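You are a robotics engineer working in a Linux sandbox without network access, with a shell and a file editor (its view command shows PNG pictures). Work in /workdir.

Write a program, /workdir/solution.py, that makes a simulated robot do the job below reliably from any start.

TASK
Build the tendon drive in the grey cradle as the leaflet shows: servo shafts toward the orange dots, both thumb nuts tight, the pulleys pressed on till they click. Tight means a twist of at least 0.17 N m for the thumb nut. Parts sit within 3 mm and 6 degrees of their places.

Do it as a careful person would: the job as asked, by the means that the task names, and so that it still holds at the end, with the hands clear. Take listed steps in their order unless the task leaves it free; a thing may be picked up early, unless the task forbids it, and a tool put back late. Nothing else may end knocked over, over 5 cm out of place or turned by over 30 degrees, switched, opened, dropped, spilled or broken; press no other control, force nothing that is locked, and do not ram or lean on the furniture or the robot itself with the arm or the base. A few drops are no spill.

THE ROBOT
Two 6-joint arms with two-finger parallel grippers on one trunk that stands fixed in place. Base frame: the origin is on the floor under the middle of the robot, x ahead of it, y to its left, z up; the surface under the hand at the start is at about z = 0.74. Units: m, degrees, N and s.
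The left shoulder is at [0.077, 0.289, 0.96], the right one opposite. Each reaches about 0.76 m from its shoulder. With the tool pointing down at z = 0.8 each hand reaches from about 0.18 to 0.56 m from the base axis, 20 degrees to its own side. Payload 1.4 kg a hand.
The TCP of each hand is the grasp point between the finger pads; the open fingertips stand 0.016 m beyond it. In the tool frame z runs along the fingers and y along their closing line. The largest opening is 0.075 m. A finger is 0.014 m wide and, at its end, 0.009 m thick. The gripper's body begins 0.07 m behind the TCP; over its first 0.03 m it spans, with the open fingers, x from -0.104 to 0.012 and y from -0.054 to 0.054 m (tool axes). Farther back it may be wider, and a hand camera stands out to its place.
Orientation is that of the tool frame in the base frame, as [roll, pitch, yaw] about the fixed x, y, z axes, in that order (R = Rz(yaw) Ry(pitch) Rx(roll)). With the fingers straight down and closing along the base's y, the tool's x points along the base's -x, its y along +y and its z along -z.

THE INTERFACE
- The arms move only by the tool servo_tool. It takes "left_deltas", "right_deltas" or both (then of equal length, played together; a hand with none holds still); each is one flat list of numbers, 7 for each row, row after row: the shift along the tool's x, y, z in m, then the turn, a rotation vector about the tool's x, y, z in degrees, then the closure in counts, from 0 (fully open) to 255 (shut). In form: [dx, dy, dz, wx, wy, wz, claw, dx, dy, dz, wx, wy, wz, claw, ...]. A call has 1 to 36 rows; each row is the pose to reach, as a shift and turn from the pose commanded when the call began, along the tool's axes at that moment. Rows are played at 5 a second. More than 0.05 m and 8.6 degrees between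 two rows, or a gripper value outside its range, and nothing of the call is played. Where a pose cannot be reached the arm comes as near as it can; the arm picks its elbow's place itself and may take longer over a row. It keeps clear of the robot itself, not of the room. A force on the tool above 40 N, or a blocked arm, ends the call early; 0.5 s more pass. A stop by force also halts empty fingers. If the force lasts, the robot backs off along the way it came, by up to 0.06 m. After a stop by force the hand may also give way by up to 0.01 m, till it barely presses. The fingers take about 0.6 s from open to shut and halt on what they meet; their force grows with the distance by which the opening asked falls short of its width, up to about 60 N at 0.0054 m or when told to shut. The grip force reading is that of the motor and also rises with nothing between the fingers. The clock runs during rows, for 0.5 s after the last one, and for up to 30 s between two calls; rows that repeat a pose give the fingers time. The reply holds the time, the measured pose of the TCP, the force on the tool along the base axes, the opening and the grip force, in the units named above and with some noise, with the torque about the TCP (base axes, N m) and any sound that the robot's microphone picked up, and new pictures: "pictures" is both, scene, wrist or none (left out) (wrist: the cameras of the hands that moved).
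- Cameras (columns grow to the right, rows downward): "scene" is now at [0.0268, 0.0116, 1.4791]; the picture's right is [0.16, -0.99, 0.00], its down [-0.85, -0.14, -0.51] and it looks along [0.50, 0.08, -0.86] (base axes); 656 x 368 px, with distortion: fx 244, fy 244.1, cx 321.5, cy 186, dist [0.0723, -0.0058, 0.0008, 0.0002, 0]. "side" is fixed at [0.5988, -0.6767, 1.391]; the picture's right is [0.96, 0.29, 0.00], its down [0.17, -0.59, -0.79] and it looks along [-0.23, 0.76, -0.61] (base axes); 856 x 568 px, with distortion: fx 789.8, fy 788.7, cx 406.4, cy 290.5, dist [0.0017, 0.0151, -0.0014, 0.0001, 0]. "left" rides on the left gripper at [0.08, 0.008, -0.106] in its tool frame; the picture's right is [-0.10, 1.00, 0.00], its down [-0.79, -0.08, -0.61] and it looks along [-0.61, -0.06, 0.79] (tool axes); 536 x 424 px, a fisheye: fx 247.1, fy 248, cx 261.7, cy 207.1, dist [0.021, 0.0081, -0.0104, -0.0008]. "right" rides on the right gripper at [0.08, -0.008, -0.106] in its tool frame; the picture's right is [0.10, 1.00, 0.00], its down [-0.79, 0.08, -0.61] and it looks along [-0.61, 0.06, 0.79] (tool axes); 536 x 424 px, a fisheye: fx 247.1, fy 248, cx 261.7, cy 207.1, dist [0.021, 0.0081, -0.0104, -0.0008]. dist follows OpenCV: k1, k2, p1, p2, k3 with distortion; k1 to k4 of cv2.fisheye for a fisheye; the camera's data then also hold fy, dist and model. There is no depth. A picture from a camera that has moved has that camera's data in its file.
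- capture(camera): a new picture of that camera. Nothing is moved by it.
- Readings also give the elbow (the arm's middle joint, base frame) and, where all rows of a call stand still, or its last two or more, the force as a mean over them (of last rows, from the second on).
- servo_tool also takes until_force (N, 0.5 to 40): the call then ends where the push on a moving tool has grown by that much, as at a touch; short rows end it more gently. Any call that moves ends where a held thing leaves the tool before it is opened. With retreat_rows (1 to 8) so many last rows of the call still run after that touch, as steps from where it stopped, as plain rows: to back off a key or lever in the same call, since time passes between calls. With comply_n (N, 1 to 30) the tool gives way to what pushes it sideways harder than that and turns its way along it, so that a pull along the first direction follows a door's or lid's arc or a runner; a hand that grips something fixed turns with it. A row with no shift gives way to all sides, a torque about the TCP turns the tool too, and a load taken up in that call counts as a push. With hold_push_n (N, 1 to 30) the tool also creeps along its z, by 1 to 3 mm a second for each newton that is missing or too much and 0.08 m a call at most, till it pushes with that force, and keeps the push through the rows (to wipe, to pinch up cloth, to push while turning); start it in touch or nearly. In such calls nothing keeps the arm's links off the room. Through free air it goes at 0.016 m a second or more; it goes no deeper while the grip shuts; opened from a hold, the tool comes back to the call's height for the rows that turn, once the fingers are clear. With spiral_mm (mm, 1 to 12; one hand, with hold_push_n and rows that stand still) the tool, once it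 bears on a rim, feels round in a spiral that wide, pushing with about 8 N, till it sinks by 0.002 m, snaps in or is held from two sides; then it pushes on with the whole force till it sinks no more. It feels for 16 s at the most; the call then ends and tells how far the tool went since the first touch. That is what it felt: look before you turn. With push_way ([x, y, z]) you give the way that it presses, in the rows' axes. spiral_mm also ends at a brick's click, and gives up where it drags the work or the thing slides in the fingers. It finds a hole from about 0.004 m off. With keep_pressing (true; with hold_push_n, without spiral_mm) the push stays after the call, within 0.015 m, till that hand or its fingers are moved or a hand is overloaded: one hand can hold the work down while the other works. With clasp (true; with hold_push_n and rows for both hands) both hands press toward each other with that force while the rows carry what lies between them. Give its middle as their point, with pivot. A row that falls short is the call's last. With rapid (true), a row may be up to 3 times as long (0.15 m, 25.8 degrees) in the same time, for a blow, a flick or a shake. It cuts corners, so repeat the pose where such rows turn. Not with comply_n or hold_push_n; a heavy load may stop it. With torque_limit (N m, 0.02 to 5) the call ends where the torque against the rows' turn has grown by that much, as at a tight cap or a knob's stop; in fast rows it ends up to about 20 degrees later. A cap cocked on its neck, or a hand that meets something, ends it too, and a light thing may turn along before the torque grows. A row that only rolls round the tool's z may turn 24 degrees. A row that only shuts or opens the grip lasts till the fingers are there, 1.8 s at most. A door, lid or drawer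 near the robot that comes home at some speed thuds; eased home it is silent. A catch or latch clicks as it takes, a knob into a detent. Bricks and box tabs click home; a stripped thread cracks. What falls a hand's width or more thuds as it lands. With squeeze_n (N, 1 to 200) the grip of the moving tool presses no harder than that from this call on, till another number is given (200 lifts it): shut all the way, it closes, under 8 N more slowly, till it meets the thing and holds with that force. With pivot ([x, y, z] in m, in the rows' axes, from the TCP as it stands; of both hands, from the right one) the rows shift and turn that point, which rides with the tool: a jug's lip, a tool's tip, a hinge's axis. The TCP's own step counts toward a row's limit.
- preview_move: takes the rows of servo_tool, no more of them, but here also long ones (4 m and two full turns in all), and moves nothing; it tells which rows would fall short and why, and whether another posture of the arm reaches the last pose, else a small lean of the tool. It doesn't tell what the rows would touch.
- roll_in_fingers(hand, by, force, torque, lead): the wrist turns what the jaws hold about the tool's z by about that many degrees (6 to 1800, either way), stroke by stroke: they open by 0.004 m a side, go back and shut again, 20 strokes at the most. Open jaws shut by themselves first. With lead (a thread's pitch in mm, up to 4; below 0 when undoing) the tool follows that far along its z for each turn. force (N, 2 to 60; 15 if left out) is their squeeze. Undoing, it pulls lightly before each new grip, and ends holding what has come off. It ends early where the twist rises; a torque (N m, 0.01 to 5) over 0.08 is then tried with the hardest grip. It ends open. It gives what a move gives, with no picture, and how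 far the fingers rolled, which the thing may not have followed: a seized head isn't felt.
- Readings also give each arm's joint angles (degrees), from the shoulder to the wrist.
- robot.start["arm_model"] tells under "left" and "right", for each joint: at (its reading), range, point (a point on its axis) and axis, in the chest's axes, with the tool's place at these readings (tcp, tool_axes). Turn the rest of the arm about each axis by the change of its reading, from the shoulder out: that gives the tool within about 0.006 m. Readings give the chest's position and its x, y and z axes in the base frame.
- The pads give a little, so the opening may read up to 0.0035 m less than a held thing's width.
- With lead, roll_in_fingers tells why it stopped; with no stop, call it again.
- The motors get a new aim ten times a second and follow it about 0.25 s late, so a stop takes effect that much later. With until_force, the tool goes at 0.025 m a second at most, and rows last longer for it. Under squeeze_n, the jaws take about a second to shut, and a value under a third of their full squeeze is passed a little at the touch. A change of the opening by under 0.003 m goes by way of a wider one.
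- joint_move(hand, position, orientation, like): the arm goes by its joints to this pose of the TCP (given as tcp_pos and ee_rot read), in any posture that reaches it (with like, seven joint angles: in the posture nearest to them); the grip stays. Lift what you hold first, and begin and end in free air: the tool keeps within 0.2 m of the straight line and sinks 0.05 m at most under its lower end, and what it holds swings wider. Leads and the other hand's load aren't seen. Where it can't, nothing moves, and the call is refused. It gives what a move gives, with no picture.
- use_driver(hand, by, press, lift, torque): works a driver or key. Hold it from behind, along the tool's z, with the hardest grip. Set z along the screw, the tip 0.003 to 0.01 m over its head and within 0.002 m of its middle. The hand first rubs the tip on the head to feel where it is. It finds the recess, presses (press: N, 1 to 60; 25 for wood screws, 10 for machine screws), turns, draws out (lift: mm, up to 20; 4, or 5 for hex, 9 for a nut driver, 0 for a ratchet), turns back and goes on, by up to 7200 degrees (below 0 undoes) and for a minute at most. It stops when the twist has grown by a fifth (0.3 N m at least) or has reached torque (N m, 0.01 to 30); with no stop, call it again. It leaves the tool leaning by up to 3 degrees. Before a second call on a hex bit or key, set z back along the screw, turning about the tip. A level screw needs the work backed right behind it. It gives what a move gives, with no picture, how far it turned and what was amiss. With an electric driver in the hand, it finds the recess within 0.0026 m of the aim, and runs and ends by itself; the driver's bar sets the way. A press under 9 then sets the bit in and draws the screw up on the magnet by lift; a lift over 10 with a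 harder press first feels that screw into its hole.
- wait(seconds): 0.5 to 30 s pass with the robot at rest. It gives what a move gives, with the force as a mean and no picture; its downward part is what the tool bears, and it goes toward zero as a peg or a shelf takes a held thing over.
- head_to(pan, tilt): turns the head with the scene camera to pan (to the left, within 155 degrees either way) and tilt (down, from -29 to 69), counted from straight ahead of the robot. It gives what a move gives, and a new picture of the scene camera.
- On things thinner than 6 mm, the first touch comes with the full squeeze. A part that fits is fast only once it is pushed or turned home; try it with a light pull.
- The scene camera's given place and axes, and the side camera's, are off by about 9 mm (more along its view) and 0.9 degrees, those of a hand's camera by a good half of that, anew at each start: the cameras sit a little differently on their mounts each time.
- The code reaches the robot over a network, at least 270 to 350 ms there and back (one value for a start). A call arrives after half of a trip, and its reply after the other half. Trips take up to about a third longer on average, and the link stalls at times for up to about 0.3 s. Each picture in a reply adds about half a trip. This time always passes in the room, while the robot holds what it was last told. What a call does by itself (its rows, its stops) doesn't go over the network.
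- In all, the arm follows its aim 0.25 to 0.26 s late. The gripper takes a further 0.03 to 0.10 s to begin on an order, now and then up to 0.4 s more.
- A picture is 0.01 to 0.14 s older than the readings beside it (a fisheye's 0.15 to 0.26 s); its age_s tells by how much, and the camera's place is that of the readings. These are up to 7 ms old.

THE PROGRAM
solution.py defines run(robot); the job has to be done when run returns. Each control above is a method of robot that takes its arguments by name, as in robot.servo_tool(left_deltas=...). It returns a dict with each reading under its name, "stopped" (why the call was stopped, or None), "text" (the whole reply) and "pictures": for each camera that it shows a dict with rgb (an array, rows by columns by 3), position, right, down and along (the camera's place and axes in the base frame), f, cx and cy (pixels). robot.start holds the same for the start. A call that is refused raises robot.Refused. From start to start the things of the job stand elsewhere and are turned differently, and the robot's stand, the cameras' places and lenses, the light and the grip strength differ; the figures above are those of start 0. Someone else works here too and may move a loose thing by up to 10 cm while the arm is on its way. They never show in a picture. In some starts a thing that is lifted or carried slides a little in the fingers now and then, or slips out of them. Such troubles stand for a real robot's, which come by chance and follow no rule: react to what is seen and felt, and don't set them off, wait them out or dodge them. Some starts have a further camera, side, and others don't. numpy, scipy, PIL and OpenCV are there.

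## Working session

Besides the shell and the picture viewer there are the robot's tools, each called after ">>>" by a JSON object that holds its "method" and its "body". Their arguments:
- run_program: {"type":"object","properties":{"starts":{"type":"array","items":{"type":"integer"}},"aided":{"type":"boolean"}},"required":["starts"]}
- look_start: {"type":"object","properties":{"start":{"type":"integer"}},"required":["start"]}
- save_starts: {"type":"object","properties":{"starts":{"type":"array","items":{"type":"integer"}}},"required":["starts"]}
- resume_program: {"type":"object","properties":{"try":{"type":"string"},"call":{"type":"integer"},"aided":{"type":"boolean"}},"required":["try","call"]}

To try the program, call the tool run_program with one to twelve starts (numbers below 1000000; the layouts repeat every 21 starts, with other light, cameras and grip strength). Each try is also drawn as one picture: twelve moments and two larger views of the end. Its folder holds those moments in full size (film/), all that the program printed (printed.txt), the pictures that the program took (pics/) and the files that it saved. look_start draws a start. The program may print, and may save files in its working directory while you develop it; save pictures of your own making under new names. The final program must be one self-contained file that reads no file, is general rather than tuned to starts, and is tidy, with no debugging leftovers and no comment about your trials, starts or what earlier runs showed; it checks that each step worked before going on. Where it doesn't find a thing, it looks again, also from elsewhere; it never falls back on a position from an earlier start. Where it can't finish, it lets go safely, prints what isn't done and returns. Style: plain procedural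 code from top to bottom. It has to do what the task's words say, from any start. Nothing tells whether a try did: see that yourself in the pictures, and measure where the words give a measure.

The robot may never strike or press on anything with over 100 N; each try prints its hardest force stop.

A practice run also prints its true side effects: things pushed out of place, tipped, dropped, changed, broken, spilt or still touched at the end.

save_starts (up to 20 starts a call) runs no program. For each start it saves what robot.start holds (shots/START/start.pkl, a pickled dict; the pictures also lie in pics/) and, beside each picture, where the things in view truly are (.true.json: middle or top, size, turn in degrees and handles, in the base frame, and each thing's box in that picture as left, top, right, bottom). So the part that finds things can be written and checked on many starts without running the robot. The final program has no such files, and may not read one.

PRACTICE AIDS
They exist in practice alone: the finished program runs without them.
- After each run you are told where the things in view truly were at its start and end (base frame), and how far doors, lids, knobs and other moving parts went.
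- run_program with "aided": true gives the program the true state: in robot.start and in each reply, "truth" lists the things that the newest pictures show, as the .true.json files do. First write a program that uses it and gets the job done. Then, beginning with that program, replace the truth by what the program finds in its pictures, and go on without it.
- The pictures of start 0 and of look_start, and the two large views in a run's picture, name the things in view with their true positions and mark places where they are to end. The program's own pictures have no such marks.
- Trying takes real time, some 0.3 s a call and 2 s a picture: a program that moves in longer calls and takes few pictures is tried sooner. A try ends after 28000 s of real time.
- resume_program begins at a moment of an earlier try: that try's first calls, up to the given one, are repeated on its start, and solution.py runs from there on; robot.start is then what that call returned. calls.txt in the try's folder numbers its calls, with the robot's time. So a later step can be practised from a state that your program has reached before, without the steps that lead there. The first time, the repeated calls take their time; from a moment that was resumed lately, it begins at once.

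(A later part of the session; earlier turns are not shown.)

```bash
cd /workdir; sed -n 1,140p runs/037_start179/notes.txt | cut -c1-200 | grep -v "work\|settled\|load" | head -120
```

```text
7 19s left cradle 0.87 [-9.  18.5 -1.6]
7 19s   solved [489.4 148. ] [-0.6  0.1 -0.1 -0.2 -0.2  1.   2.3  0.   0.   0.   0.   0.  -0. ] worst 0.2
9 26s left cradle 0.92 [0.4 0.9 0.3]
9 26s   solved [488.9 148.3] [-0.9  0.  -0.2 -0.1 -0.2  0.8  2.1  0.  -0.  -0.  -0.   0.   0. ] worst 0.5
12 36s left cradle 0.87 [ 0.1  1.3 -0.7]
12 36s   solved [488.1 148.9] [-0.7  0.1 -0.2  0.  -0.1  0.8  2.2 -0.   0.  -0.   0.   0.   0. ] worst 0.9
17 50s right cradle 0.87 [-5.9 -2.4 -3.8]
17 50s   solved [489.5 150.9] [-0.2 -0.2 -0.  -0.3 -0.   0.8  2.4  1.1 -0.  -0.1 -1.2  2.3 -1.6] worst 1.0
19 57s right cradle 0.96 [ 0.1 -0.9  2.5]
19 57s   solved [489.7 151. ] [ 0.5 -0.3  0.  -0.4  0.   0.9  3.   0.9  0.2 -0.4 -1.3  2.  -2.3] worst 1.0
22 67s right cradle 0.87 [ 0.4  0.4 -0.3]
22 67s   solved [489.7 150.9] [ 0.3 -0.3  0.  -0.4  0.   0.9  2.9  1.   0.3 -0.5 -1.1  2.1 -2.1] worst 1.4
25 76s CHECKPOINT servo
26 78s survey [('pl', 630.0, 128.0, 0.98), ('re', 630.0, 128.0, 0), ('se', 765.0, 370.0, 0.94), ('se', 667.0, 335.0, 0.86), ('se', 459.0, 407.0, 0.85), ('pu', 494.0, -47.0, 0.84), ('pu', 526.0, 302.0,
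26 78s MOVE servo [459. 407.] 175 left tilt 0 width 19.6 -> 1 [490. 151.] -180 cost 0.9
28 87s     lies [0.77] False
28 87s   inspect 0.77 [-0.7  7.7  0. ] 1 (0, 0, 0)
28 87s MOVE servo [459. 415.] 177 left tilt -0 width 19.6 -> 1 [490. 151.] -180 cost 0.9
30 91s   sight 0.73 [-1.4  0.2 -0. ] ERR [-2.9  4.2 -0. ] true [-28. 260.   0.] tilt 0
35 98s   sight 0.74 0.46 [ 0.7 -1.5  0.4] [ 2.1 -1.6 -1.8] ERR [-0.8  2.5 -1.8] true [-28. 260.   0.] tilt 0
37 101s   gripped 19.2 19.6 25.1 [0.8 0.5 0.1]
38 103s CHECKPOINT held
46 118s     lined [-1.3  0.4 21.1] [-0.2 -0.3  0. ] F [-6.1, 1.5, -1.6] 
48 121s     landed [-0.4  0.2  9.7] [ 0.  -0.3 -0.1] F [-2.4, 1.5, 0.6] 
49 123s     pressed [-1.3 -1.1 -1.1] [ 0.  -0.3 -0.2] F [-12.5, 4.3, 3.6] 
53 129s   check [0.67, 0.49, 0.31] [-0.2 -0.5 -0.1] [ 0.9 -0.2  1.2] ERR [-0.  0.  0.] true [0. 0. 6.] tilt 0
53 129s CHECKPOINT servo
56 137s survey [('pl', 630.0, 128.0, 0.98), ('re', 630.0, 128.0, 0), ('se', 765.0, 370.0, 0.95), ('se', 667.0, 335.0, 0.86), ('pu', 494.0, -47.0, 0.84), ('pu', 386.0, 118.0, 0.71), ('pu', 527.0, 301.0
56 137s MOVE servo [667. 335.] -37 left tilt 45 width 19.6 -> None [416. 360.] 60 cost 13.9
58 149s     lies [0.87] False
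58 149s   inspect 0.87 [2.5 6.6 0. ] 1 (0, 0, 0)
58 149s MOVE servo [670. 342.] -36 left tilt 45 width 19.6 -> None [416. 360.] 60 cost 13.9
60 156s   sight 0.76 [ 2.1 -4.1  0. ] ERR [ 4.3 -0.6  0. ] true [179. 186.   0.] tilt 0
63 161s   sight 0.66 0.84 [ 0.3 -0.3  1.5] [-3.8  3.   2.3] ERR [0.6 2.5 2.3] true [179. 186.   0.] tilt 0
70 170s   gripped 19.4 19.6 27.2 [-1.8 -0.3  0.7]
71 172s CHECKPOINT held
76 184s   set down [-0.1 -0.7 -1.3]
80 189s CHECKPOINT servo
83 195s survey [('pl', 630.0, 128.0, 0.98), ('re', 630.0, 128.0, 0), ('se', 765.0, 370.0, 0.92), ('se', 416.0, 360.0, 0), ('pu', 493.0, -47.0, 0.84), ('pu', 386.0, 118.0, 0.71), ('pu', 527.0, 302.0, 0
83 195s MOVE servo [416. 360.] 60 left tilt -0 width 19.6 -> 2 [489. 189.] 0 cost 5.7
85 205s     lies [0.86] False
85 205s   inspect 0.86 [-1.4 -1.6  0. ] 0 (0, 0, 0)
85 205s MOVE servo [415. 358.] 60 left tilt -0 width 19.6 -> 2 [489. 189.] 0 cost 5.7
87 210s   sight 0.82 [-0.2 -0.4 -0. ] ERR [-1.   2.5 -0. ] true [-73. 205.   0.] tilt 0
90 214s   sight 0.82 0.75 [ 0.1 -1.1 -0.4] [ 0.5 -0.1 -1.7] ERR [-0.5  2.3 -1.7] true [-73. 205.   0.] tilt 0
92 218s   gripped 19.0 19.6 28.3 [ 0.  -0.3 -0.4]
93 220s CHECKPOINT held
101 235s     lined [ 0.3  0.2 21.6] [-0.1  0.   0.3] F [-3.0, 1.1, 0.3] 
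103 238s     landed [-1.2  2.1 11. ] [0.1 0.3 0.1] F [-12.2, 2.3, 1.5] 
104 240s     pressed [-0.3  1.5 -0.6] [ 0.1 -0.1 -0. ] F [-7.1, 1.8, 4.6] 
108 246s   check [0.6, 0.38, 0.22] [-0.2 -0.7 -0.1] [-0.7 -0.4  1.6] ERR [-0. -0.  0.] true [ 0. 38.  6.] tilt 0
108 246s CHECKPOINT servo
111 253s survey [('pl', 630.0, 128.0, 0.98), ('re', 630.0, 128.0, 0), ('se', 765.0, 370.0, 0.92), ('pu', 494.0, -47.0, 0.84), ('pu', 386.0, 118.0, 0.69), ('pu', 526.0, 301.0, 0.68), ('nu', 408.0, 247.
111 253s MOVE servo [765. 370.] 33 left tilt 55 width 19.6 -> None [480. 328.] 30 cost 21.0
114 266s     lies [0.72] False
114 266s   inspect 0.72 [ 9.3 12.8  0. ] 4 (0, 0, 0)
114 266s MOVE servo [774. 383.] 37 left tilt -0 width 19.6 -> 0 [490. 113.] 0 cost inf
114 266s MOVE servo [760. 381.] 37 left tilt 55 width 19.6 -> None [480. 328.] 30 cost 20.7
116 274s   sight 0.58 [22.9  3.9  0. ] ERR [17.1 10.1  0. ] true [277. 222.   0.] tilt 0
116 274s SETBACK the part is out of this grasp's reach
122 285s CHECKPOINT servo
123 287s survey [('pl', 630.0, 128.0, 0.98), ('re', 630.0, 128.0, 0), ('se', 764.0, 370.0, 0.95), ('pu', 494.0, -47.0, 0.84), ('pu', 386.0, 118.0, 0.69), ('pu', 526.0, 301.0, 0.67), ('nu', 408.0, 247.
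123 287s MOVE servo [764. 370.] 34 left tilt 55 width 19.6 -> None [480. 328.] 30 cost 23.0
126 300s     lies [0.75] False
126 300s   inspect 0.75 [ 9.4 12.3 -0. ] 4 (0, 0, 0)
126 300s MOVE servo [774. 382.] 38 left tilt -0 width 19.6 -> 0 [490. 113.] 0 cost inf
126 300s MOVE servo [759. 381.] 38 left tilt 55 width 19.6 -> None [480. 328.] 30 cost 20.8
128 308s   sight 0.58 [22.1  1.8  0. ] ERR [16.1  7.9  0. ] true [277. 222.   0.] tilt 0
128 308s SETBACK the part is out of this grasp's reach
134 319s CHECKPOINT servo
135 321s survey [('pl', 630.0, 128.0, 0.98), ('re', 630.0, 128.0, 0), ('se', 764.0, 370.0, 0.94), ('pu', 494.0, -47.0, 0.85), ('pu', 386.0, 118.0, 0.69), ('pu', 526.0, 302.0, 0.68), ('nu', 408.0, 247.
135 321s MOVE servo [764. 370.] 34 left tilt 55 width 19.6 -> None [416. 360.] 60 cost 25.0
138 334s     lies [0.77] False
138 334s   inspect 0.77 [ 9.1 12.1  0. ] 3 (0, 0, 0)
138 334s MOVE servo [773. 382.] 37 left tilt -0 width 19.6 -> 0 [490. 113.] 0 cost inf
138 334s MOVE servo [759. 381.] 37 left tilt 55 width 19.6 -> None [416. 360.] 60 cost 20.5
140 342s   sight 0.55 [24.   3.2  0. ] ERR [17.7  9.2  0. ] true [277. 222.   0.] tilt 0
140 342s SETBACK the part is out of this grasp's reach
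146 354s CHECKPOINT servo
147 355s survey [('pl', 630.0, 128.0, 0.98), ('re', 630.0, 128.0, 0), ('se', 765.0, 370.0, 0.92), ('pu', 494.0, -47.0, 0.84), ('pu', 386.0, 118.0, 0.7), ('pu', 526.0, 302.0, 0.68), ('nu', 408.0, 247.0
147 355s MOVE servo [765. 370.] 33 left tilt 55 width 19.6 -> None [480. 328.] 30 cost 27.0
150 368s     lies [0.72] False
150 368s   inspect 0.72 [ 9.1 12.5  0. ] 4 (0, 0, 0)
150 368s MOVE servo [774. 382.] 37 left tilt -0 width 19.6 -> 0 [490. 113.] 0 cost inf
150 368s MOVE servo [759. 381.] 37 left tilt 55 width 19.6 -> None [480. 328.] 30 cost 20.7
152 376s   sight 0.57 [22.2  3.1  0. ] ERR [16.3  9.1  0. ] true [277. 222.   0.] tilt 0
152 376s SETBACK the part is out of this grasp's reach
158 388s CHECKPOINT servo
159 389s survey [('pl', 630.0, 128.0, 0.98), ('re', 630.0, 128.0, 0), ('se', 764.0, 370.0, 0.92), ('pu', 494.0, -47.0, 0.84), ('pu', 526.0, 302.0, 0.75), ('pu', 386.0, 118.0, 0.69), ('nu', 408.0, 247.
159 389s MOVE servo [764. 370.] 33 left tilt 55 width 19.6 -> None [480. 328.] 30 cost 28.9
162 402s     lies [0.73] False
162 402s   inspect 0.73 [ 9.1 12.8  0. ] 4 (0, 0, 0)
162 402s MOVE servo [774. 383.] 37 left tilt -0 width 19.6 -> 0 [490. 113.] 0 cost inf
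162 402s MOVE servo [759. 381.] 37 left tilt 55 width 19.6 -> None [480. 328.] 30 cost 20.7
164 409s   sight 0.59 [23.2  2.6  0. ] ERR [17.2  9.   0. ] true [277. 222.   0.] tilt 0
164 409s SETBACK the part is out of this grasp's reach
170 421s CHECKPOINT servo
171 422s survey [('pl', 630.0, 128.0, 0.99), ('re', 630.0, 128.0, 0), ('se', 764.0, 370.0, 0.94), ('pu', 494.0, -47.0, 0.84), ('pu', 386.0, 118.0, 0.69), ('pu', 527.0, 301.0, 0.67), ('nu', 408.0, 247.
171 422s MOVE servo [764. 370.] 34 left tilt 55 width 19.6 -> None [416. 360.] 60 cost 31.0
174 434s     lies [0.74] False
174 434s   inspect 0.74 [ 9.2 12.2  0. ] 4 (0, 0, 0)
174 434s MOVE servo [774. 382.] 37 left tilt -0 width 19.6 -> 0 [490. 113.] 0 cost inf
174 434s MOVE servo [759. 381.] 37 left tilt 55 width 19.6 -> None [416. 360.] 60 cost 20.6
176 442s   sight 0.57 [23.1  3.6  0. ] ERR [17.1  9.5  0. ] true [277. 222.   0.] tilt 0
176 442s SETBACK the part is out of this grasp's reach
182 454s CHECKPOINT servo
183 455s survey [('pl', 630.0, 128.0, 0.98), ('re', 630.0, 128.0, 0), ('se', 764.0, 370.0, 0.94), ('pu', 494.0, -47.0, 0.85), ('pu', 386.0, 118.0, 0.7), ('pu', 525.0, 302.0, 0.68), ('nu', 408.0, 247.0
183 455s MOVE servo [764. 370.] 34 left tilt 55 width 19.6 -> None [448. 424.] 60 cost 33.0
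186 468s     lies [0.74] False
186 468s   inspect 0.74 [ 9.4 12.7 -0. ] 4 (0, 0, 0)
186 468s MOVE servo [774. 383.] 38 left tilt -0 width 19.6 -> 0 [490. 113.] 0 cost inf
186 468s MOVE servo [760. 381.] 38 left tilt 55 width 19.6 -> None [448. 424.] 60 cost 20.7
188 477s   sight 0.57 [22.8  2.5  0. ] ERR [17.1  8.8  0. ] true [277. 222.   0.] tilt 0
188 477s SETBACK the part is out of this grasp's reach
194 489s CHECKPOINT end
```

```bash
cd /workdir; grep -n "CHECKPOINT" runs/037_start176/notes.txt | head -30; awk '/CHECKPOINT nut/{f=1} f' runs/037_start176/notes.txt | cut -c1-200 | grep -v "stroke\|twists" | head -130
```

```text
13:23 78s CHECKPOINT servo
24:35 108s CHECKPOINT held
35:53 139s CHECKPOINT servo
46:69 176s CHECKPOINT held
57:81 198s CHECKPOINT servo
68:96 234s CHECKPOINT held
79:111 263s CHECKPOINT plate
95:135 343s CHECKPOINT plate
107:158 405s CHECKPOINT held
110:167 421s CHECKPOINT plate
122:185 463s CHECKPOINT held
203:302 660s CHECKPOINT plate
215:318 696s CHECKPOINT held
226:333 723s CHECKPOINT nut
238:353 766s CHECKPOINT held
274:477 988s CHECKPOINT nut
286:498 1059s CHECKPOINT nut
297:518 1136s CHECKPOINT nut
308:535 1205s CHECKPOINT nut
319:554 1266s CHECKPOINT nut
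330:575 1332s CHECKPOINT nut
341:596 1395s CHECKPOINT nut
352:611 1461s CHECKPOINT end
333 723s CHECKPOINT nut
337 733s survey [('re', 643.0, -76.0, 0), ('pu', 451.0, -66.0, 0.74), ('pu', 473.0, -186.0, 0.69), ('nu', 457.0, 9.0, 1.0), ('nu', 747.0, 109.0, 0.88)]
337 733s MOVE nut [457.   9.] 0 left tilt 25 width 24.4 -> 1 [542.  88.] 51 cost 7.3
339 742s     lies [0.83] -0.01
339 742s   inspect 0.83 [-0.  -0.1 -0. ] 0 (0, 0, 0)
339 742s MOVE nut [457.   9.] 0 left tilt 25 width 24.4 -> 1 [542.  88.] 51 cost 7.3
341 748s   sight 0.77 [ 1.5  0.2 -0. ] ERR [1.1 0.4 0.5] true [-86.    6.   -0.5] tilt 0
342 749s     settled 1 [-0.5  0.  -1.4] 0.18
344 754s     table -0.5 [-1.7, 1.4, 6.1]
346 756s   sight 0.7 0.62 [-0.7 -1.3  0. ] [-0.3 -0.4  0.1] ERR [ 1.1 -0.4  0.6] true [-86.    6.   -0.5] tilt 0
351 763s     settled 5 [ 1.   0.  -0.5] 0.28
352 764s   gripped 24.3 24.4 21.1 [ 0.9 -0.4 -0.2]
353 766s CHECKPOINT held
355 772s     work 0.74 [-0.5 -2.2 -0.4] [ 0.1 -0.1 -0.2]
355 772s     load [0.89, 0.87, 0.16, 0.21] [-0.  -0.1  0.5] [-0.   0.2  0. ] gap 23.8 ERR [ 0.2 -0.4 -0.7] true [-1.  83.  85.5] tilt 1
357 775s     work 0.75 [-0.  -0.4 -0.1] [ 0.1 -0.1  0. ]
357 775s     load [0.93, 0.12, 0.16, 0.2] [-0.1 -0.2  0.5] [-0.   0.1  0. ] gap 23.8 ERR [ 0.2 -0.1 -0.4] true [-3.  86.  59.5] tilt 1
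360 780s     settled 3 [ 0.6 -0.   0.6] 0.25
360 780s     lined [ 0.7 -0.  16.3] [-0.2 -0.1  0.1] F [2.6, -1.2, -0.2] 
362 784s     landed [-2.  -0.2 11. ] [ 0.3  0.1 -0. ] F [-5.5, 3.0, 2.2] 
363 784s     work 0.66 [0.6 1.4 0.5] [-0.  -0.1  0.1]
363 784s     load [0.84] [-1.   0.1 -0. ] [-0.   0.2  0. ] gap 23.8 ERR [-0.9 -1.6  0.3] true [-1.  87.  59.5] tilt 1
363 784s     stuck [-2.   0.4 12.3] [0.1 0.3 0.1] F [-3.3, 2.5, 2.2] 
370 795s     settled 6 [-1.5  1.1 -2.1] 0.36
370 795s     lined [-0.6  0.9 13.6] [0.3 0.2 0.1] F [-1.0, 0.9, -1.4] 
372 798s     landed [-0.8 -1.2  7.2] [ 0.   0.2 -0.1] F [-1.4, 1.8, 2.4] 
373 800s     pressed [-0.5 -0.6  6.5] [ 0.   0.2 -0. ] F [1.1, -1.8, 6.5] 
455 956s     SHORT 3.6 12.9 ['stopped in row 7 (left hand): the torque grew by the amount asked; the commanded pose is now the measured one']
462 966s     settled 5 [0.6 0.6 2.1] 0.2
477 988s     work 0.81 [-1.4 -0.5  0.5] [-0.4  0.  -0.2]
477 988s   check [0.86, 0.71, 0.1] [-0.1 -0.1 -0.1] [ 0.5 -0.1  0. ] ERR [ 0.  0. -0.] true [ 0.  85.  47.5] tilt 0
477 988s CHECKPOINT nut
480 996s survey [('re', 643.0, -76.0, 0), ('pu', 452.0, -66.0, 0.75), ('pu', 472.0, -182.0, 0.63), ('nu', 748.0, 110.0, 0.82)]
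480 996s MOVE nut [748. 110.] 0 left tilt 56 width 24.4 -> None [ 448. -248.] -50 cost 22.2
483 1018s     lies [0.79] -0.01
483 1018s   inspect 0.79 [ 0.8 -1.4  0. ] 0 (0, 0, 0)
483 1018s MOVE nut [749. 108.] 0 left tilt 57 width 24.4 -> None [ 448. -248.] -60 cost 22.7
485 1035s   sight 0.77 [2.8 1.4 0. ] ERR [ 4.5 -0.   0.5] true [205.  105.   -0.5] tilt 0
486 1037s     settled 1 [ 0.  -0.7  1.1] 0.19
488 1040s   sight 0.94 0.73 [-0.2 -0.8  2.1] [-6.   2.5  2.2] ERR [-1.4  2.6  2.7] true [205.  105.   -0.5] tilt 0
491 1045s     settled 3 [-1.   0.5 -0.1] 0.46
492 1046s   gripped 1.0 24.4 0.1 [-1.6 -0.2 -0.2]
492 1046s SETBACK the fingers missed the nut
498 1059s CHECKPOINT nut
499 1060s survey [('re', 643.0, -76.0, 0), ('pu', 452.0, -66.0, 0.75), ('pu', 473.0, -186.0, 0.62), ('nu', 762.0, 96.0, 0.84)]
499 1060s MOVE nut [762.  96.] 0 left tilt -0 width 24.4 -> 0 [544. -82.] 1 cost inf
502 1083s     lies [0.81] -0.02
502 1083s   inspect 0.81 [ 3.9 -1.7  0. ] 0 (0, 0, 0)
502 1083s MOVE nut [766.  95.] 0 left tilt -0 width 24.4 -> 0 [544. -82.] 1 cost inf
502 1083s MOVE nut [751.  99.] 0 left tilt 58 width 24.4 -> None [ 448. -120.] -70 cost 27.7
504 1112s   sight 0.72 [16.3 -3.4  0. ] ERR [ 5.4 -0.6  0.5] true [220.   91.   -0.5] tilt 0
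510 1120s     settled 6 [-0.9  0.8 -1.6] 0.55
512 1123s   sight 0.95 0.77 [-0.7 -1.5  0.8] [-2.7  1.2  0.8] ERR [2.7 0.6 1.3] true [220.   91.   -0.5] tilt 0
512 1123s SETBACK the part is out of this grasp's reach
518 1136s CHECKPOINT nut
519 1138s survey [('re', 643.0, -76.0, 0), ('pu', 473.0, -186.0, 0.77), ('pu', 452.0, -66.0, 0.74), ('nu', 762.0, 96.0, 0.84)]
519 1138s MOVE nut [762.  96.] 0 left tilt -0 width 24.4 -> 0 [544. -82.] 1 cost inf
522 1159s     lies [0.82] -0.02
522 1159s   inspect 0.82 [ 3.3 -1.1 -0. ] 0 (0, 0, 0)
522 1159s MOVE nut [766.  95.] 0 left tilt -0 width 24.4 -> 0 [544. -82.] 1 cost inf
522 1159s MOVE nut [751.  99.] 0 left tilt 58 width 24.4 -> None [ 448. -120.] -70 cost 29.7
524 1185s   sight 0.69 [16.1 -3.4  0. ] ERR [ 5.2 -0.3  0.5] true [220.   91.   -0.5] tilt 0
527 1190s     settled 3 [-0.2 -1.   0.9] 0.25
529 1192s   sight 0.93 0.77 [-0.2 -0.5  1.2] [-4.3  1.9  1.3] ERR [1.  1.6 1.8] true [220.   91.   -0.5] tilt 0
529 1192s SETBACK the part is out of this grasp's reach
535 1205s CHECKPOINT nut
536 1206s survey [('re', 643.0, -76.0, 0), ('pu', 452.0, -66.0, 0.74), ('pu', 473.0, -186.0, 0.65), ('pu', 434.0, 90.0, 0.63), ('nu', 762.0, 96.0, 0.86)]
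536 1206s MOVE nut [762.  96.] 0 left tilt -0 width 24.4 -> 0 [544. -82.] 1 cost inf
539 1222s     lies [0.82] -0.01
539 1222s   inspect 0.82 [ 3.6 -1.3  0. ] 0 (0, 0, 0)
539 1222s MOVE nut [766.  95.] 0 left tilt -0 width 24.4 -> 0 [544. -82.] 1 cost inf
539 1222s MOVE nut [752.  99.] 0 left tilt 58 width 24.4 -> None [ 448. -120.] -70 cost 31.9
541 1242s   sight 0.7 [16.8 -4.3  0. ] ERR [ 6.  -1.3  0.5] true [220.   91.   -0.5] tilt 0
546 1250s     settled 5 [ 0.9 -0.6 -1.3] 0.23
548 1253s   sight 0.93 0.8 [-0.1 -0.2  0.7] [-1.2  0.5  0.6] ERR [ 4.8 -0.7  1.1] true [220.   91.   -0.5] tilt 0
548 1253s SETBACK the part is out of this grasp's reach
554 1266s CHECKPOINT nut
555 1267s survey [('re', 643.0, -76.0, 0), ('pu', 473.0, -185.0, 0.77), ('pu', 452.0, -66.0, 0.74), ('nu', 762.0, 95.0, 0.86)]
555 1267s MOVE nut [762.  95.] 0 left tilt -0 width 24.4 -> 0 [544. -82.] 1 cost inf
558 1285s     lies [0.87] -0.02
558 1285s   inspect 0.87 [ 3.9 -0.  -0. ] 0 (0, 0, 0)
558 1285s MOVE nut [766.  95.] 0 left tilt -0 width 24.4 -> 0 [544. -82.] 1 cost inf
558 1285s MOVE nut [752.  99.] 0 left tilt 58 width 24.4 -> None [ 448. -120.] -70 cost 34.1
560 1307s   sight 0.7 [16.  -3.4  0. ] ERR [5.5 0.  0.5] true [220.   91.   -0.5] tilt 0
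567 1316s     settled 7 [-0.2  0.9 -2.7] 0.51
569 1319s   sight 0.93 0.68 [-0.8 -1.7  0.9] [-2.4  1.1  0.8] ERR [3.1 1.1 1.3] true [220.   91.   -0.5] tilt 0
569 1319s SETBACK the part is out of this grasp's reach
575 1332s CHECKPOINT nut
576 1333s survey [('re', 643.0, -76.0, 0), ('pu', 452.0, -66.0, 0.74), ('pu', 474.0, -186.0, 0.69), ('pu', 435.0, 89.0, 0.56), ('nu', 762.0, 96.0, 0.87)]
576 1333s MOVE nut [762.  96.] 0 left tilt -0 width 24.4 -> 0 [544. -82.] 1 cost inf
579 1350s     lies [0.83] -0.02
579 1350s   inspect 0.83 [ 3.2 -1.3  0. ] 0 (0, 0, 0)
579 1350s MOVE nut [765.  95.] 0 left tilt -0 width 24.4 -> 0 [544. -82.] 1 cost inf
579 1350s MOVE nut [751.  99.] 0 left tilt 58 width 24.4 -> None [ 448. -120.] -70 cost 35.5
581 1370s   sight 0.71 [17.  -3.9  0. ] ERR [ 5.9 -0.8  0.5] true [220.   91.   -0.5] tilt 0
588 1380s     settled 7 [-1.5 -2.2 -1.3] 0.41
590 1383s   sight 0.92 0.81 [-0.1 -0.2  1.1] [-3.2  1.4  1.2] ERR [2.7 0.7 1.7] true [220.   91.   -0.5] tilt 0
590 1383s SETBACK the part is out of this grasp's reach
596 1395s CHECKPOINT nut
597 1397s survey [('re', 643.0, -76.0, 0), ('pu', 452.0, -66.0, 0.74), ('pu', 473.0, -186.0, 0.62), ('nu', 762.0, 95.0, 0.87)]
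597 1397s MOVE nut [762.  95.] 0 left tilt -0 width 24.4 -> 0 [544. -82.] 1 cost inf
600 1417s     lies [0.82] -0.02
600 1417s   inspect 0.82 [ 3.8 -0.4 -0. ] 0 (0, 0, 0)
600 1417s MOVE nut [766.  95.] 0 left tilt -0 width 24.4 -> 0 [544. -82.] 1 cost inf
600 1417s MOVE nut [752.  99.] 0 left tilt 58 width 24.4 -> None [ 448. -120.] -70 cost 37.9
602 1443s   sight 0.66 [15.8 -3.1  0. ] ERR [5.  0.1 0.5] true [220.   91.   -0.5] tilt 0
603 1445s     settled 1 [-0.6 -0.3  0.8] 0.36
605 1448s   sight 0.92 0.73 [-0.3 -0.6  0.8] [-1.4  0.4  0.7] ERR [3.7 0.5 1.2] true [220.   91.   -0.5] tilt 0
605 1448s SETBACK the part is out of this grasp's reach
611 1461s CHECKPOINT end
```

```bash
cd /workdir; cat dev/src/1_geometry.py | sed -n 1,200p; sed -n 1,110p dev/src/2_shapes.py; ls runs/037_start176 | sed -n 1,200p | grep -E "v4[89]|v50|v51"
```

```text
"""Builds the tendon drive in its cradle: three servos, the clamp plate, two thumb nuts, three pulleys.

The head camera finds the parts. The hand cameras measure them by fitting their shapes to the edges in the
picture, and the same fits of the cradle tell how far the arms' joints lie from their readings.
Lengths are in m and angles in degrees; shapes are given in mm.
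"""
import functools
import itertools
import re

import cv2
import numpy as np
from scipy.optimize import least_squares
from scipy.spatial.transform import Rotation

TABLE = 0.74
UP = np.array([0.0, 0.0, 1.0])
SIDE = {"left": 1.0, "right": -1.0}


# ---------------------------------------------------------------- poses and the arms' geometry

def rot(vector):
    return cv2.Rodrigues(np.asarray(vector, float))[0]


def rotvec(pose):
    return Rotation.from_matrix(pose[..., :3, :3]).as_rotvec()


def frame(position=(0, 0, 0), turn=np.eye(3)):
    pose = np.eye(4)
    pose[:3, :3] = turn
    pose[:3, 3] = position
    return pose


def inv(pose):
    return np.linalg.inv(pose)


def carry(pose, points):
    return np.asarray(points) @ pose[:3, :3].T + pose[:3, 3]


def yawed(degrees):
    return rot(UP * np.radians(degrees))


def yaw_of(pose):
    return np.degrees(np.arctan2(pose[1, 0], pose[0, 0]))


def raised(pose, height):
    return frame(UP * height) @ pose


def spun(pose, point, degrees):
    """The pose turned about the upright line through a point."""
    return frame(point, yawed(degrees)) @ frame(-np.asarray(point)) @ pose


def apart(one, other):
    """The distance and the angle between two poses."""
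    return np.linalg.norm(one[:3, 3] - other[:3, 3]), np.degrees(np.linalg.norm(rotvec(inv(one) @ other)))


def between(one, other, share):
    return frame(one[:3, 3] + share * (other - one)[:3, 3], one[:3, :3] @ rot(share * rotvec(inv(one) @ other)))


def tool_turn(heading, tilt, roll=0.0):
    """Fingers down, the camera behind them as seen along heading, the tips leaning ahead by tilt."""
    return yawed(heading) @ rot([np.radians(roll), 0, 0]) @ rot([0, -np.radians(tilt), 0]) @ np.diag([-1.0, 1.0, -1.0])


def shoulder_of(hand):
    return np.array([0.06, 0.3 * SIDE[hand], 0.96])


UPPER_ARM, FOREARM, ELBOW_STRAIGHT = 0.264, 0.25224, 13.76
LOW = np.array([-100.0, -85.0, ELBOW_STRAIGHT + 7, -85.0, 12.0, -115.0])
HIGH = np.array([100.0, 115.0, 165.0, 85.5, 168.0, 115.0])


def joints_for(hand, pose):
    """The six joint angles for a tool pose, or for a stack of them; out of reach, the elbow comes out straight."""
    side, x, z = SIDE[hand], pose[..., :3, 0], pose[..., :3, 2]
    wrist = pose[..., :3, 3] - 0.044 * x - 0.1663 * z - shoulder_of(hand)
    swing = np.arctan2(wrist[..., 1], wrist[..., 0])
    out = np.stack([np.cos(swing), np.sin(swing), 0 * swing], -1)
    across = np.cross(UP, out)
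    ahead = np.cross(z, across)
    ahead /= np.linalg.norm(ahead, axis=-1, keepdims=True) + 1e-12
    bend = wrist - 0.074 * np.cross(across, ahead)
    far, high = (bend * out).sum(-1) - 0.02, bend[..., 2]
    elbow = np.arccos(np.clip((far ** 2 + high ** 2 - UPPER_ARM ** 2 - FOREARM ** 2) / (2 * UPPER_ARM * FOREARM), -1, 1))
    shoulder = np.arctan2(far, high) - np.arctan2(FOREARM * np.sin(elbow), UPPER_ARM + FOREARM * np.cos(elbow))
    elbow = elbow + np.radians(ELBOW_STRAIGHT)
    pitch = np.arctan2(-ahead[..., 2], (ahead * out).sum(-1)) - shoulder - elbow + np.pi
    lean = np.pi / 2 + side * np.arcsin(np.clip((z * across).sum(-1), -1, 1))
    roll = side * np.arctan2((np.cross(ahead, x) * z).sum(-1), -(ahead * x).sum(-1))
    return np.degrees(np.stack([-side * swing, shoulder, elbow, pitch, lean, roll], -1))


def pose_at(hand, joints):
    side = SIDE[hand]
    swing, shoulder, elbow, pitch, lean, roll = np.radians(joints)
    out = np.array([np.cos(swing), -side * np.sin(swing), 0.0])
    across = np.array([-out[1], out[0], 0.0])
    fore, level = shoulder + elbow - np.radians(ELBOW_STRAIGHT), shoulder + elbow + pitch - np.pi
    bend = 0.02 * out + UPPER_ARM * (np.sin(shoulder) * out + np.cos(shoulder) * UP) + FOREARM * (np.sin(fore) * out + np.cos(fore) * UP)
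    ahead, down = np.cos(level) * out - np.sin(level) * UP, -np.sin(level) * out - np.cos(level) * UP
    z = np.sin(lean) * down - side * np.cos(lean) * across
    x = side * np.sin(roll) * np.cross(z, ahead) - np.cos(roll) * ahead
    return frame(shoulder_of(hand) + bend + 0.074 * down + 0.044 * x + 0.1663 * z, np.column_stack([x, np.cross(z, x), z]))


# ---------------------------------------------------------------- the things' shapes

WOOD, GREY, ORANGE, WHITE, BLACK, BRASS, STEEL = range(7)
TINTS = np.array([[[165, 120, 70], [165, 120, 70]], [[50, 53, 53], [113, 118, 116]], [[95, 35, 8], [205, 105, 42]],
                  [[120, 115, 100], [220, 220, 212]], [[28, 26, 23], [42, 42, 41]], [[110, 65, 12], [200, 175, 75]],
                  [[130, 130, 128], [190, 190, 188]]], float)  # for each paint: upright faces, level faces


def box(x, y, z, paint=BLACK, holes=(), corner=0.0):
    """A box between the given bounds; edges are left out within `corner` of its upright edges."""
    return {"lo": np.array([min(x), min(y), z[0]]) / 1e3, "hi": np.array([max(x), max(y), z[1]]) / 1e3,
            "round": False, "paint": paint, "holes": holes, "corner": corner / 1e3}


def rod(x, y, radius, z, paint=BLACK, holes=()):
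    return dict(box((x - radius, x + radius), (y - radius, y + radius), z, paint, holes), round=True)


POCKETS = ((1, -38), (-1, 0), (1, 38))  # for each pocket: the end that has the dots, and its place along the cradle
STUDS = (-85, 85)
SHAPES = {
    "cradle": [box((-45.7, 45.7), (-99.6, 99.6), (1.1, 6.1), GREY),
               box((-30.9, 30.9), (-59.7, 59.7), (6.1, 23.8), GREY, [box((-20.8, 20.8), (y - 10.7, y + 10.7), (6, 40)) for _, y in POCKETS], 3),
               *[box((-20.8, 20.8), (y - 10.7, y + 10.7), (6, 6.5)) for _, y in POCKETS],
               *[box((-11.7, 11.7), (99.6 * end, 121.8 * end), (0.8, 4.2), GREY) for end in (-1, 1)],
               *[rod(0, y, 7.7, (6.1, 42), GREY) for y in STUDS], *[rod(0, y, 2.2, (42, 59.3), STEEL) for y in STUDS],
               *[rod(38.4 * end, y, 5.6, (6.1, 6.4), ORANGE) for end, y in POCKETS],
               *[rod(26.3 * end, y, 3.05, (23.8, 24.1), ORANGE) for end, y in POCKETS]],
    "servo": [box((-19.5, 19.5), (-9.7, 9.7), (1.2, 37.2)), box((-27, 27), (-9.1, 9.1), (27.8, 29.7)),
              rod(10, 0, 5.8, (37.2, 43)), rod(10, 0, 2.4, (43, 49.4), BRASS)],
    "plate": [box((-23.4, 23.4), (-98.3, 98.3), (0.5, 5), WHITE,
                  [rod(10 * end, y, 7, (-1, 9)) for end, y in POCKETS] + [rod(0, y, 2.95, (-1, 9)) for y in STUDS], 7)],
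    "rest": [box((-29.7, 29.7), (57.6 * end, 66.5 * end), (1.1, 14.2)) for end in (-1, 1)],
    "nut": [rod(0, 0, radius, z, BRASS, [rod(0, 0, 3, (-1, 20))]) for radius, z in ((12.2, (3.3, 13.3)), (7, (0, 3.3)))],
    "pulley": [rod(0, 0, 14.05, (1.4, 14.05), ORANGE), rod(0, 0, 2.9, (13.9, 14.1), STEEL)],
}
ROUND, SMALL = ("nut", "pulley"), ("nut", "pulley", "servo")
REST_HEIGHT = 0.0145
PLACES = {  # where the parts belong, in the cradle's frame and in the leaflet's order
    "servo": [frame([0, y / 1e3, 0.006], yawed(90 - 90 * end)) for end, y in POCKETS],
    "plate": [frame([0, 0, 0.0428])],
    "nut": [frame([0, y / 1e3, 0.0475]) for y in STUDS],
    "pulley": [frame([0.01 * end, y / 1e3, 0.049]) for end, y in POCKETS]}


UPRIGHT, ON_EDGE, UPSIDE_DOWN = (0, 0, 0), (0, 90, 0), (0, 180, 0)  # how a part can lie, as rotation vectors
FALLS = {"servo": [(0, 75, 0), (0, -75, 0), (90, 0, 0), (-90, 0, 0), (0, -156, 0)], "plate": [],
         "nut": [ON_EDGE, UPSIDE_DOWN], "pulley": [ON_EDGE, UPSIDE_DOWN]}


def thing_at(kind, pose, fall=UPRIGHT):
    return {"kind": kind, "pose": pose, "fall": fall}


def without(things, thing):
    return [other for other in things if other is not thing]


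def span(shape, eye, rays):
    """Where the rays enter and leave a shape, and the axes of the faces that they cross there."""
    a, b = (shape["lo"] - eye) / rays, (shape["hi"] - eye) / rays
    near, far = np.minimum(a, b), np.maximum(a, b)
    if shape["round"]:
        off = eye[:2] - (shape["lo"][:2] + shape["hi"][:2]) / 2
        flat, toward = (rays[:, :2] ** 2).sum(1), rays[:, :2] @ off
        square = toward ** 2 - flat * (off @ off - (shape["hi"][0] - shape["lo"][0]) ** 2 / 4)
        root = np.sqrt(np.maximum(square, 0))
        near[:, :2] = ((-toward - root) / flat)[:, None]
        far[:, :2] = np.where(square > 0, (root - toward) / flat, -1.0)[:, None]
    return near.max(1), far.min(1), near.argmax(1), far.argmin(1)


BOUNDS = {kind: {"lo": np.min([shape["lo"] for shape in shapes], 0), "hi": np.max([shape["hi"] for shape in shapes], 0), "round": False}
          for kind, shapes in SHAPES.items()}


def middle_of(thing):
    bounds = BOUNDS[thing["kind"]]
    return carry(thing["pose"], (bounds["lo"] + bounds["hi"]) / 2)


def points_of(thing):
    return carry(thing["pose"], outline(SHAPES[thing["kind"]], np.ones(3), 0.004)[0])


def lying(kind, fall):
    """The pose of a part that has fallen over and rests at the origin."""
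    thing = thing_at(kind, frame(turn=rot(np.radians(fall))))
    return frame(-np.array([*middle_of(thing)[:2], points_of(thing)[:, 2].min()]) * any(fall)) @ thing["pose"]


def cast(things, eye, rays):
    """The depth and the tint's number of what each ray meets first; the table lies behind all."""
    depth, tint = np.full(len(rays), 9.0), np.full(len(rays), 2 * WOOD)
    for thing in things:
        pose = thing["pose"]
        origin, ways = (eye - pose[:3, 3]) @ pose[:3, :3], rays @ pose[:3, :3] + 1e-12
        enter, leave, _, _ = span(BOUNDS[thing["kind"]], origin, ways)
        some = np.flatnonzero((enter < leave) & (leave > 0))
        for shape in SHAPES[thing["kind"]] if len(some) else ():
            enter, leave, axis, _ = span(shape, origin, ways[some])
            for hole in shape["holes"]:
                begin, end, _, wall = span(hole, origin, ways[some])
                through = (begin <= enter) & (enter < end)
                enter, axis = np.where(through, end, enter), np.where(through, wall, axis)
            hit = (enter < leave) & (enter > 0) & (enter < depth[some])
            depth[some[hit]], tint[some[hit]] = enter[hit], 2 * shape["paint"] + (axis[hit] == np.abs(pose[2, :3]).argmax())
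    return depth, tint

v480_survey.jpg
v483_inspect.jpg
v485_above.jpg
v488_close.jpg
v495_setback.jpg
v499_survey.jpg
v502_inspect.jpg
v504_above.jpg
v512_close.jpg
v515_setback.jpg
v519_survey.jpg
```

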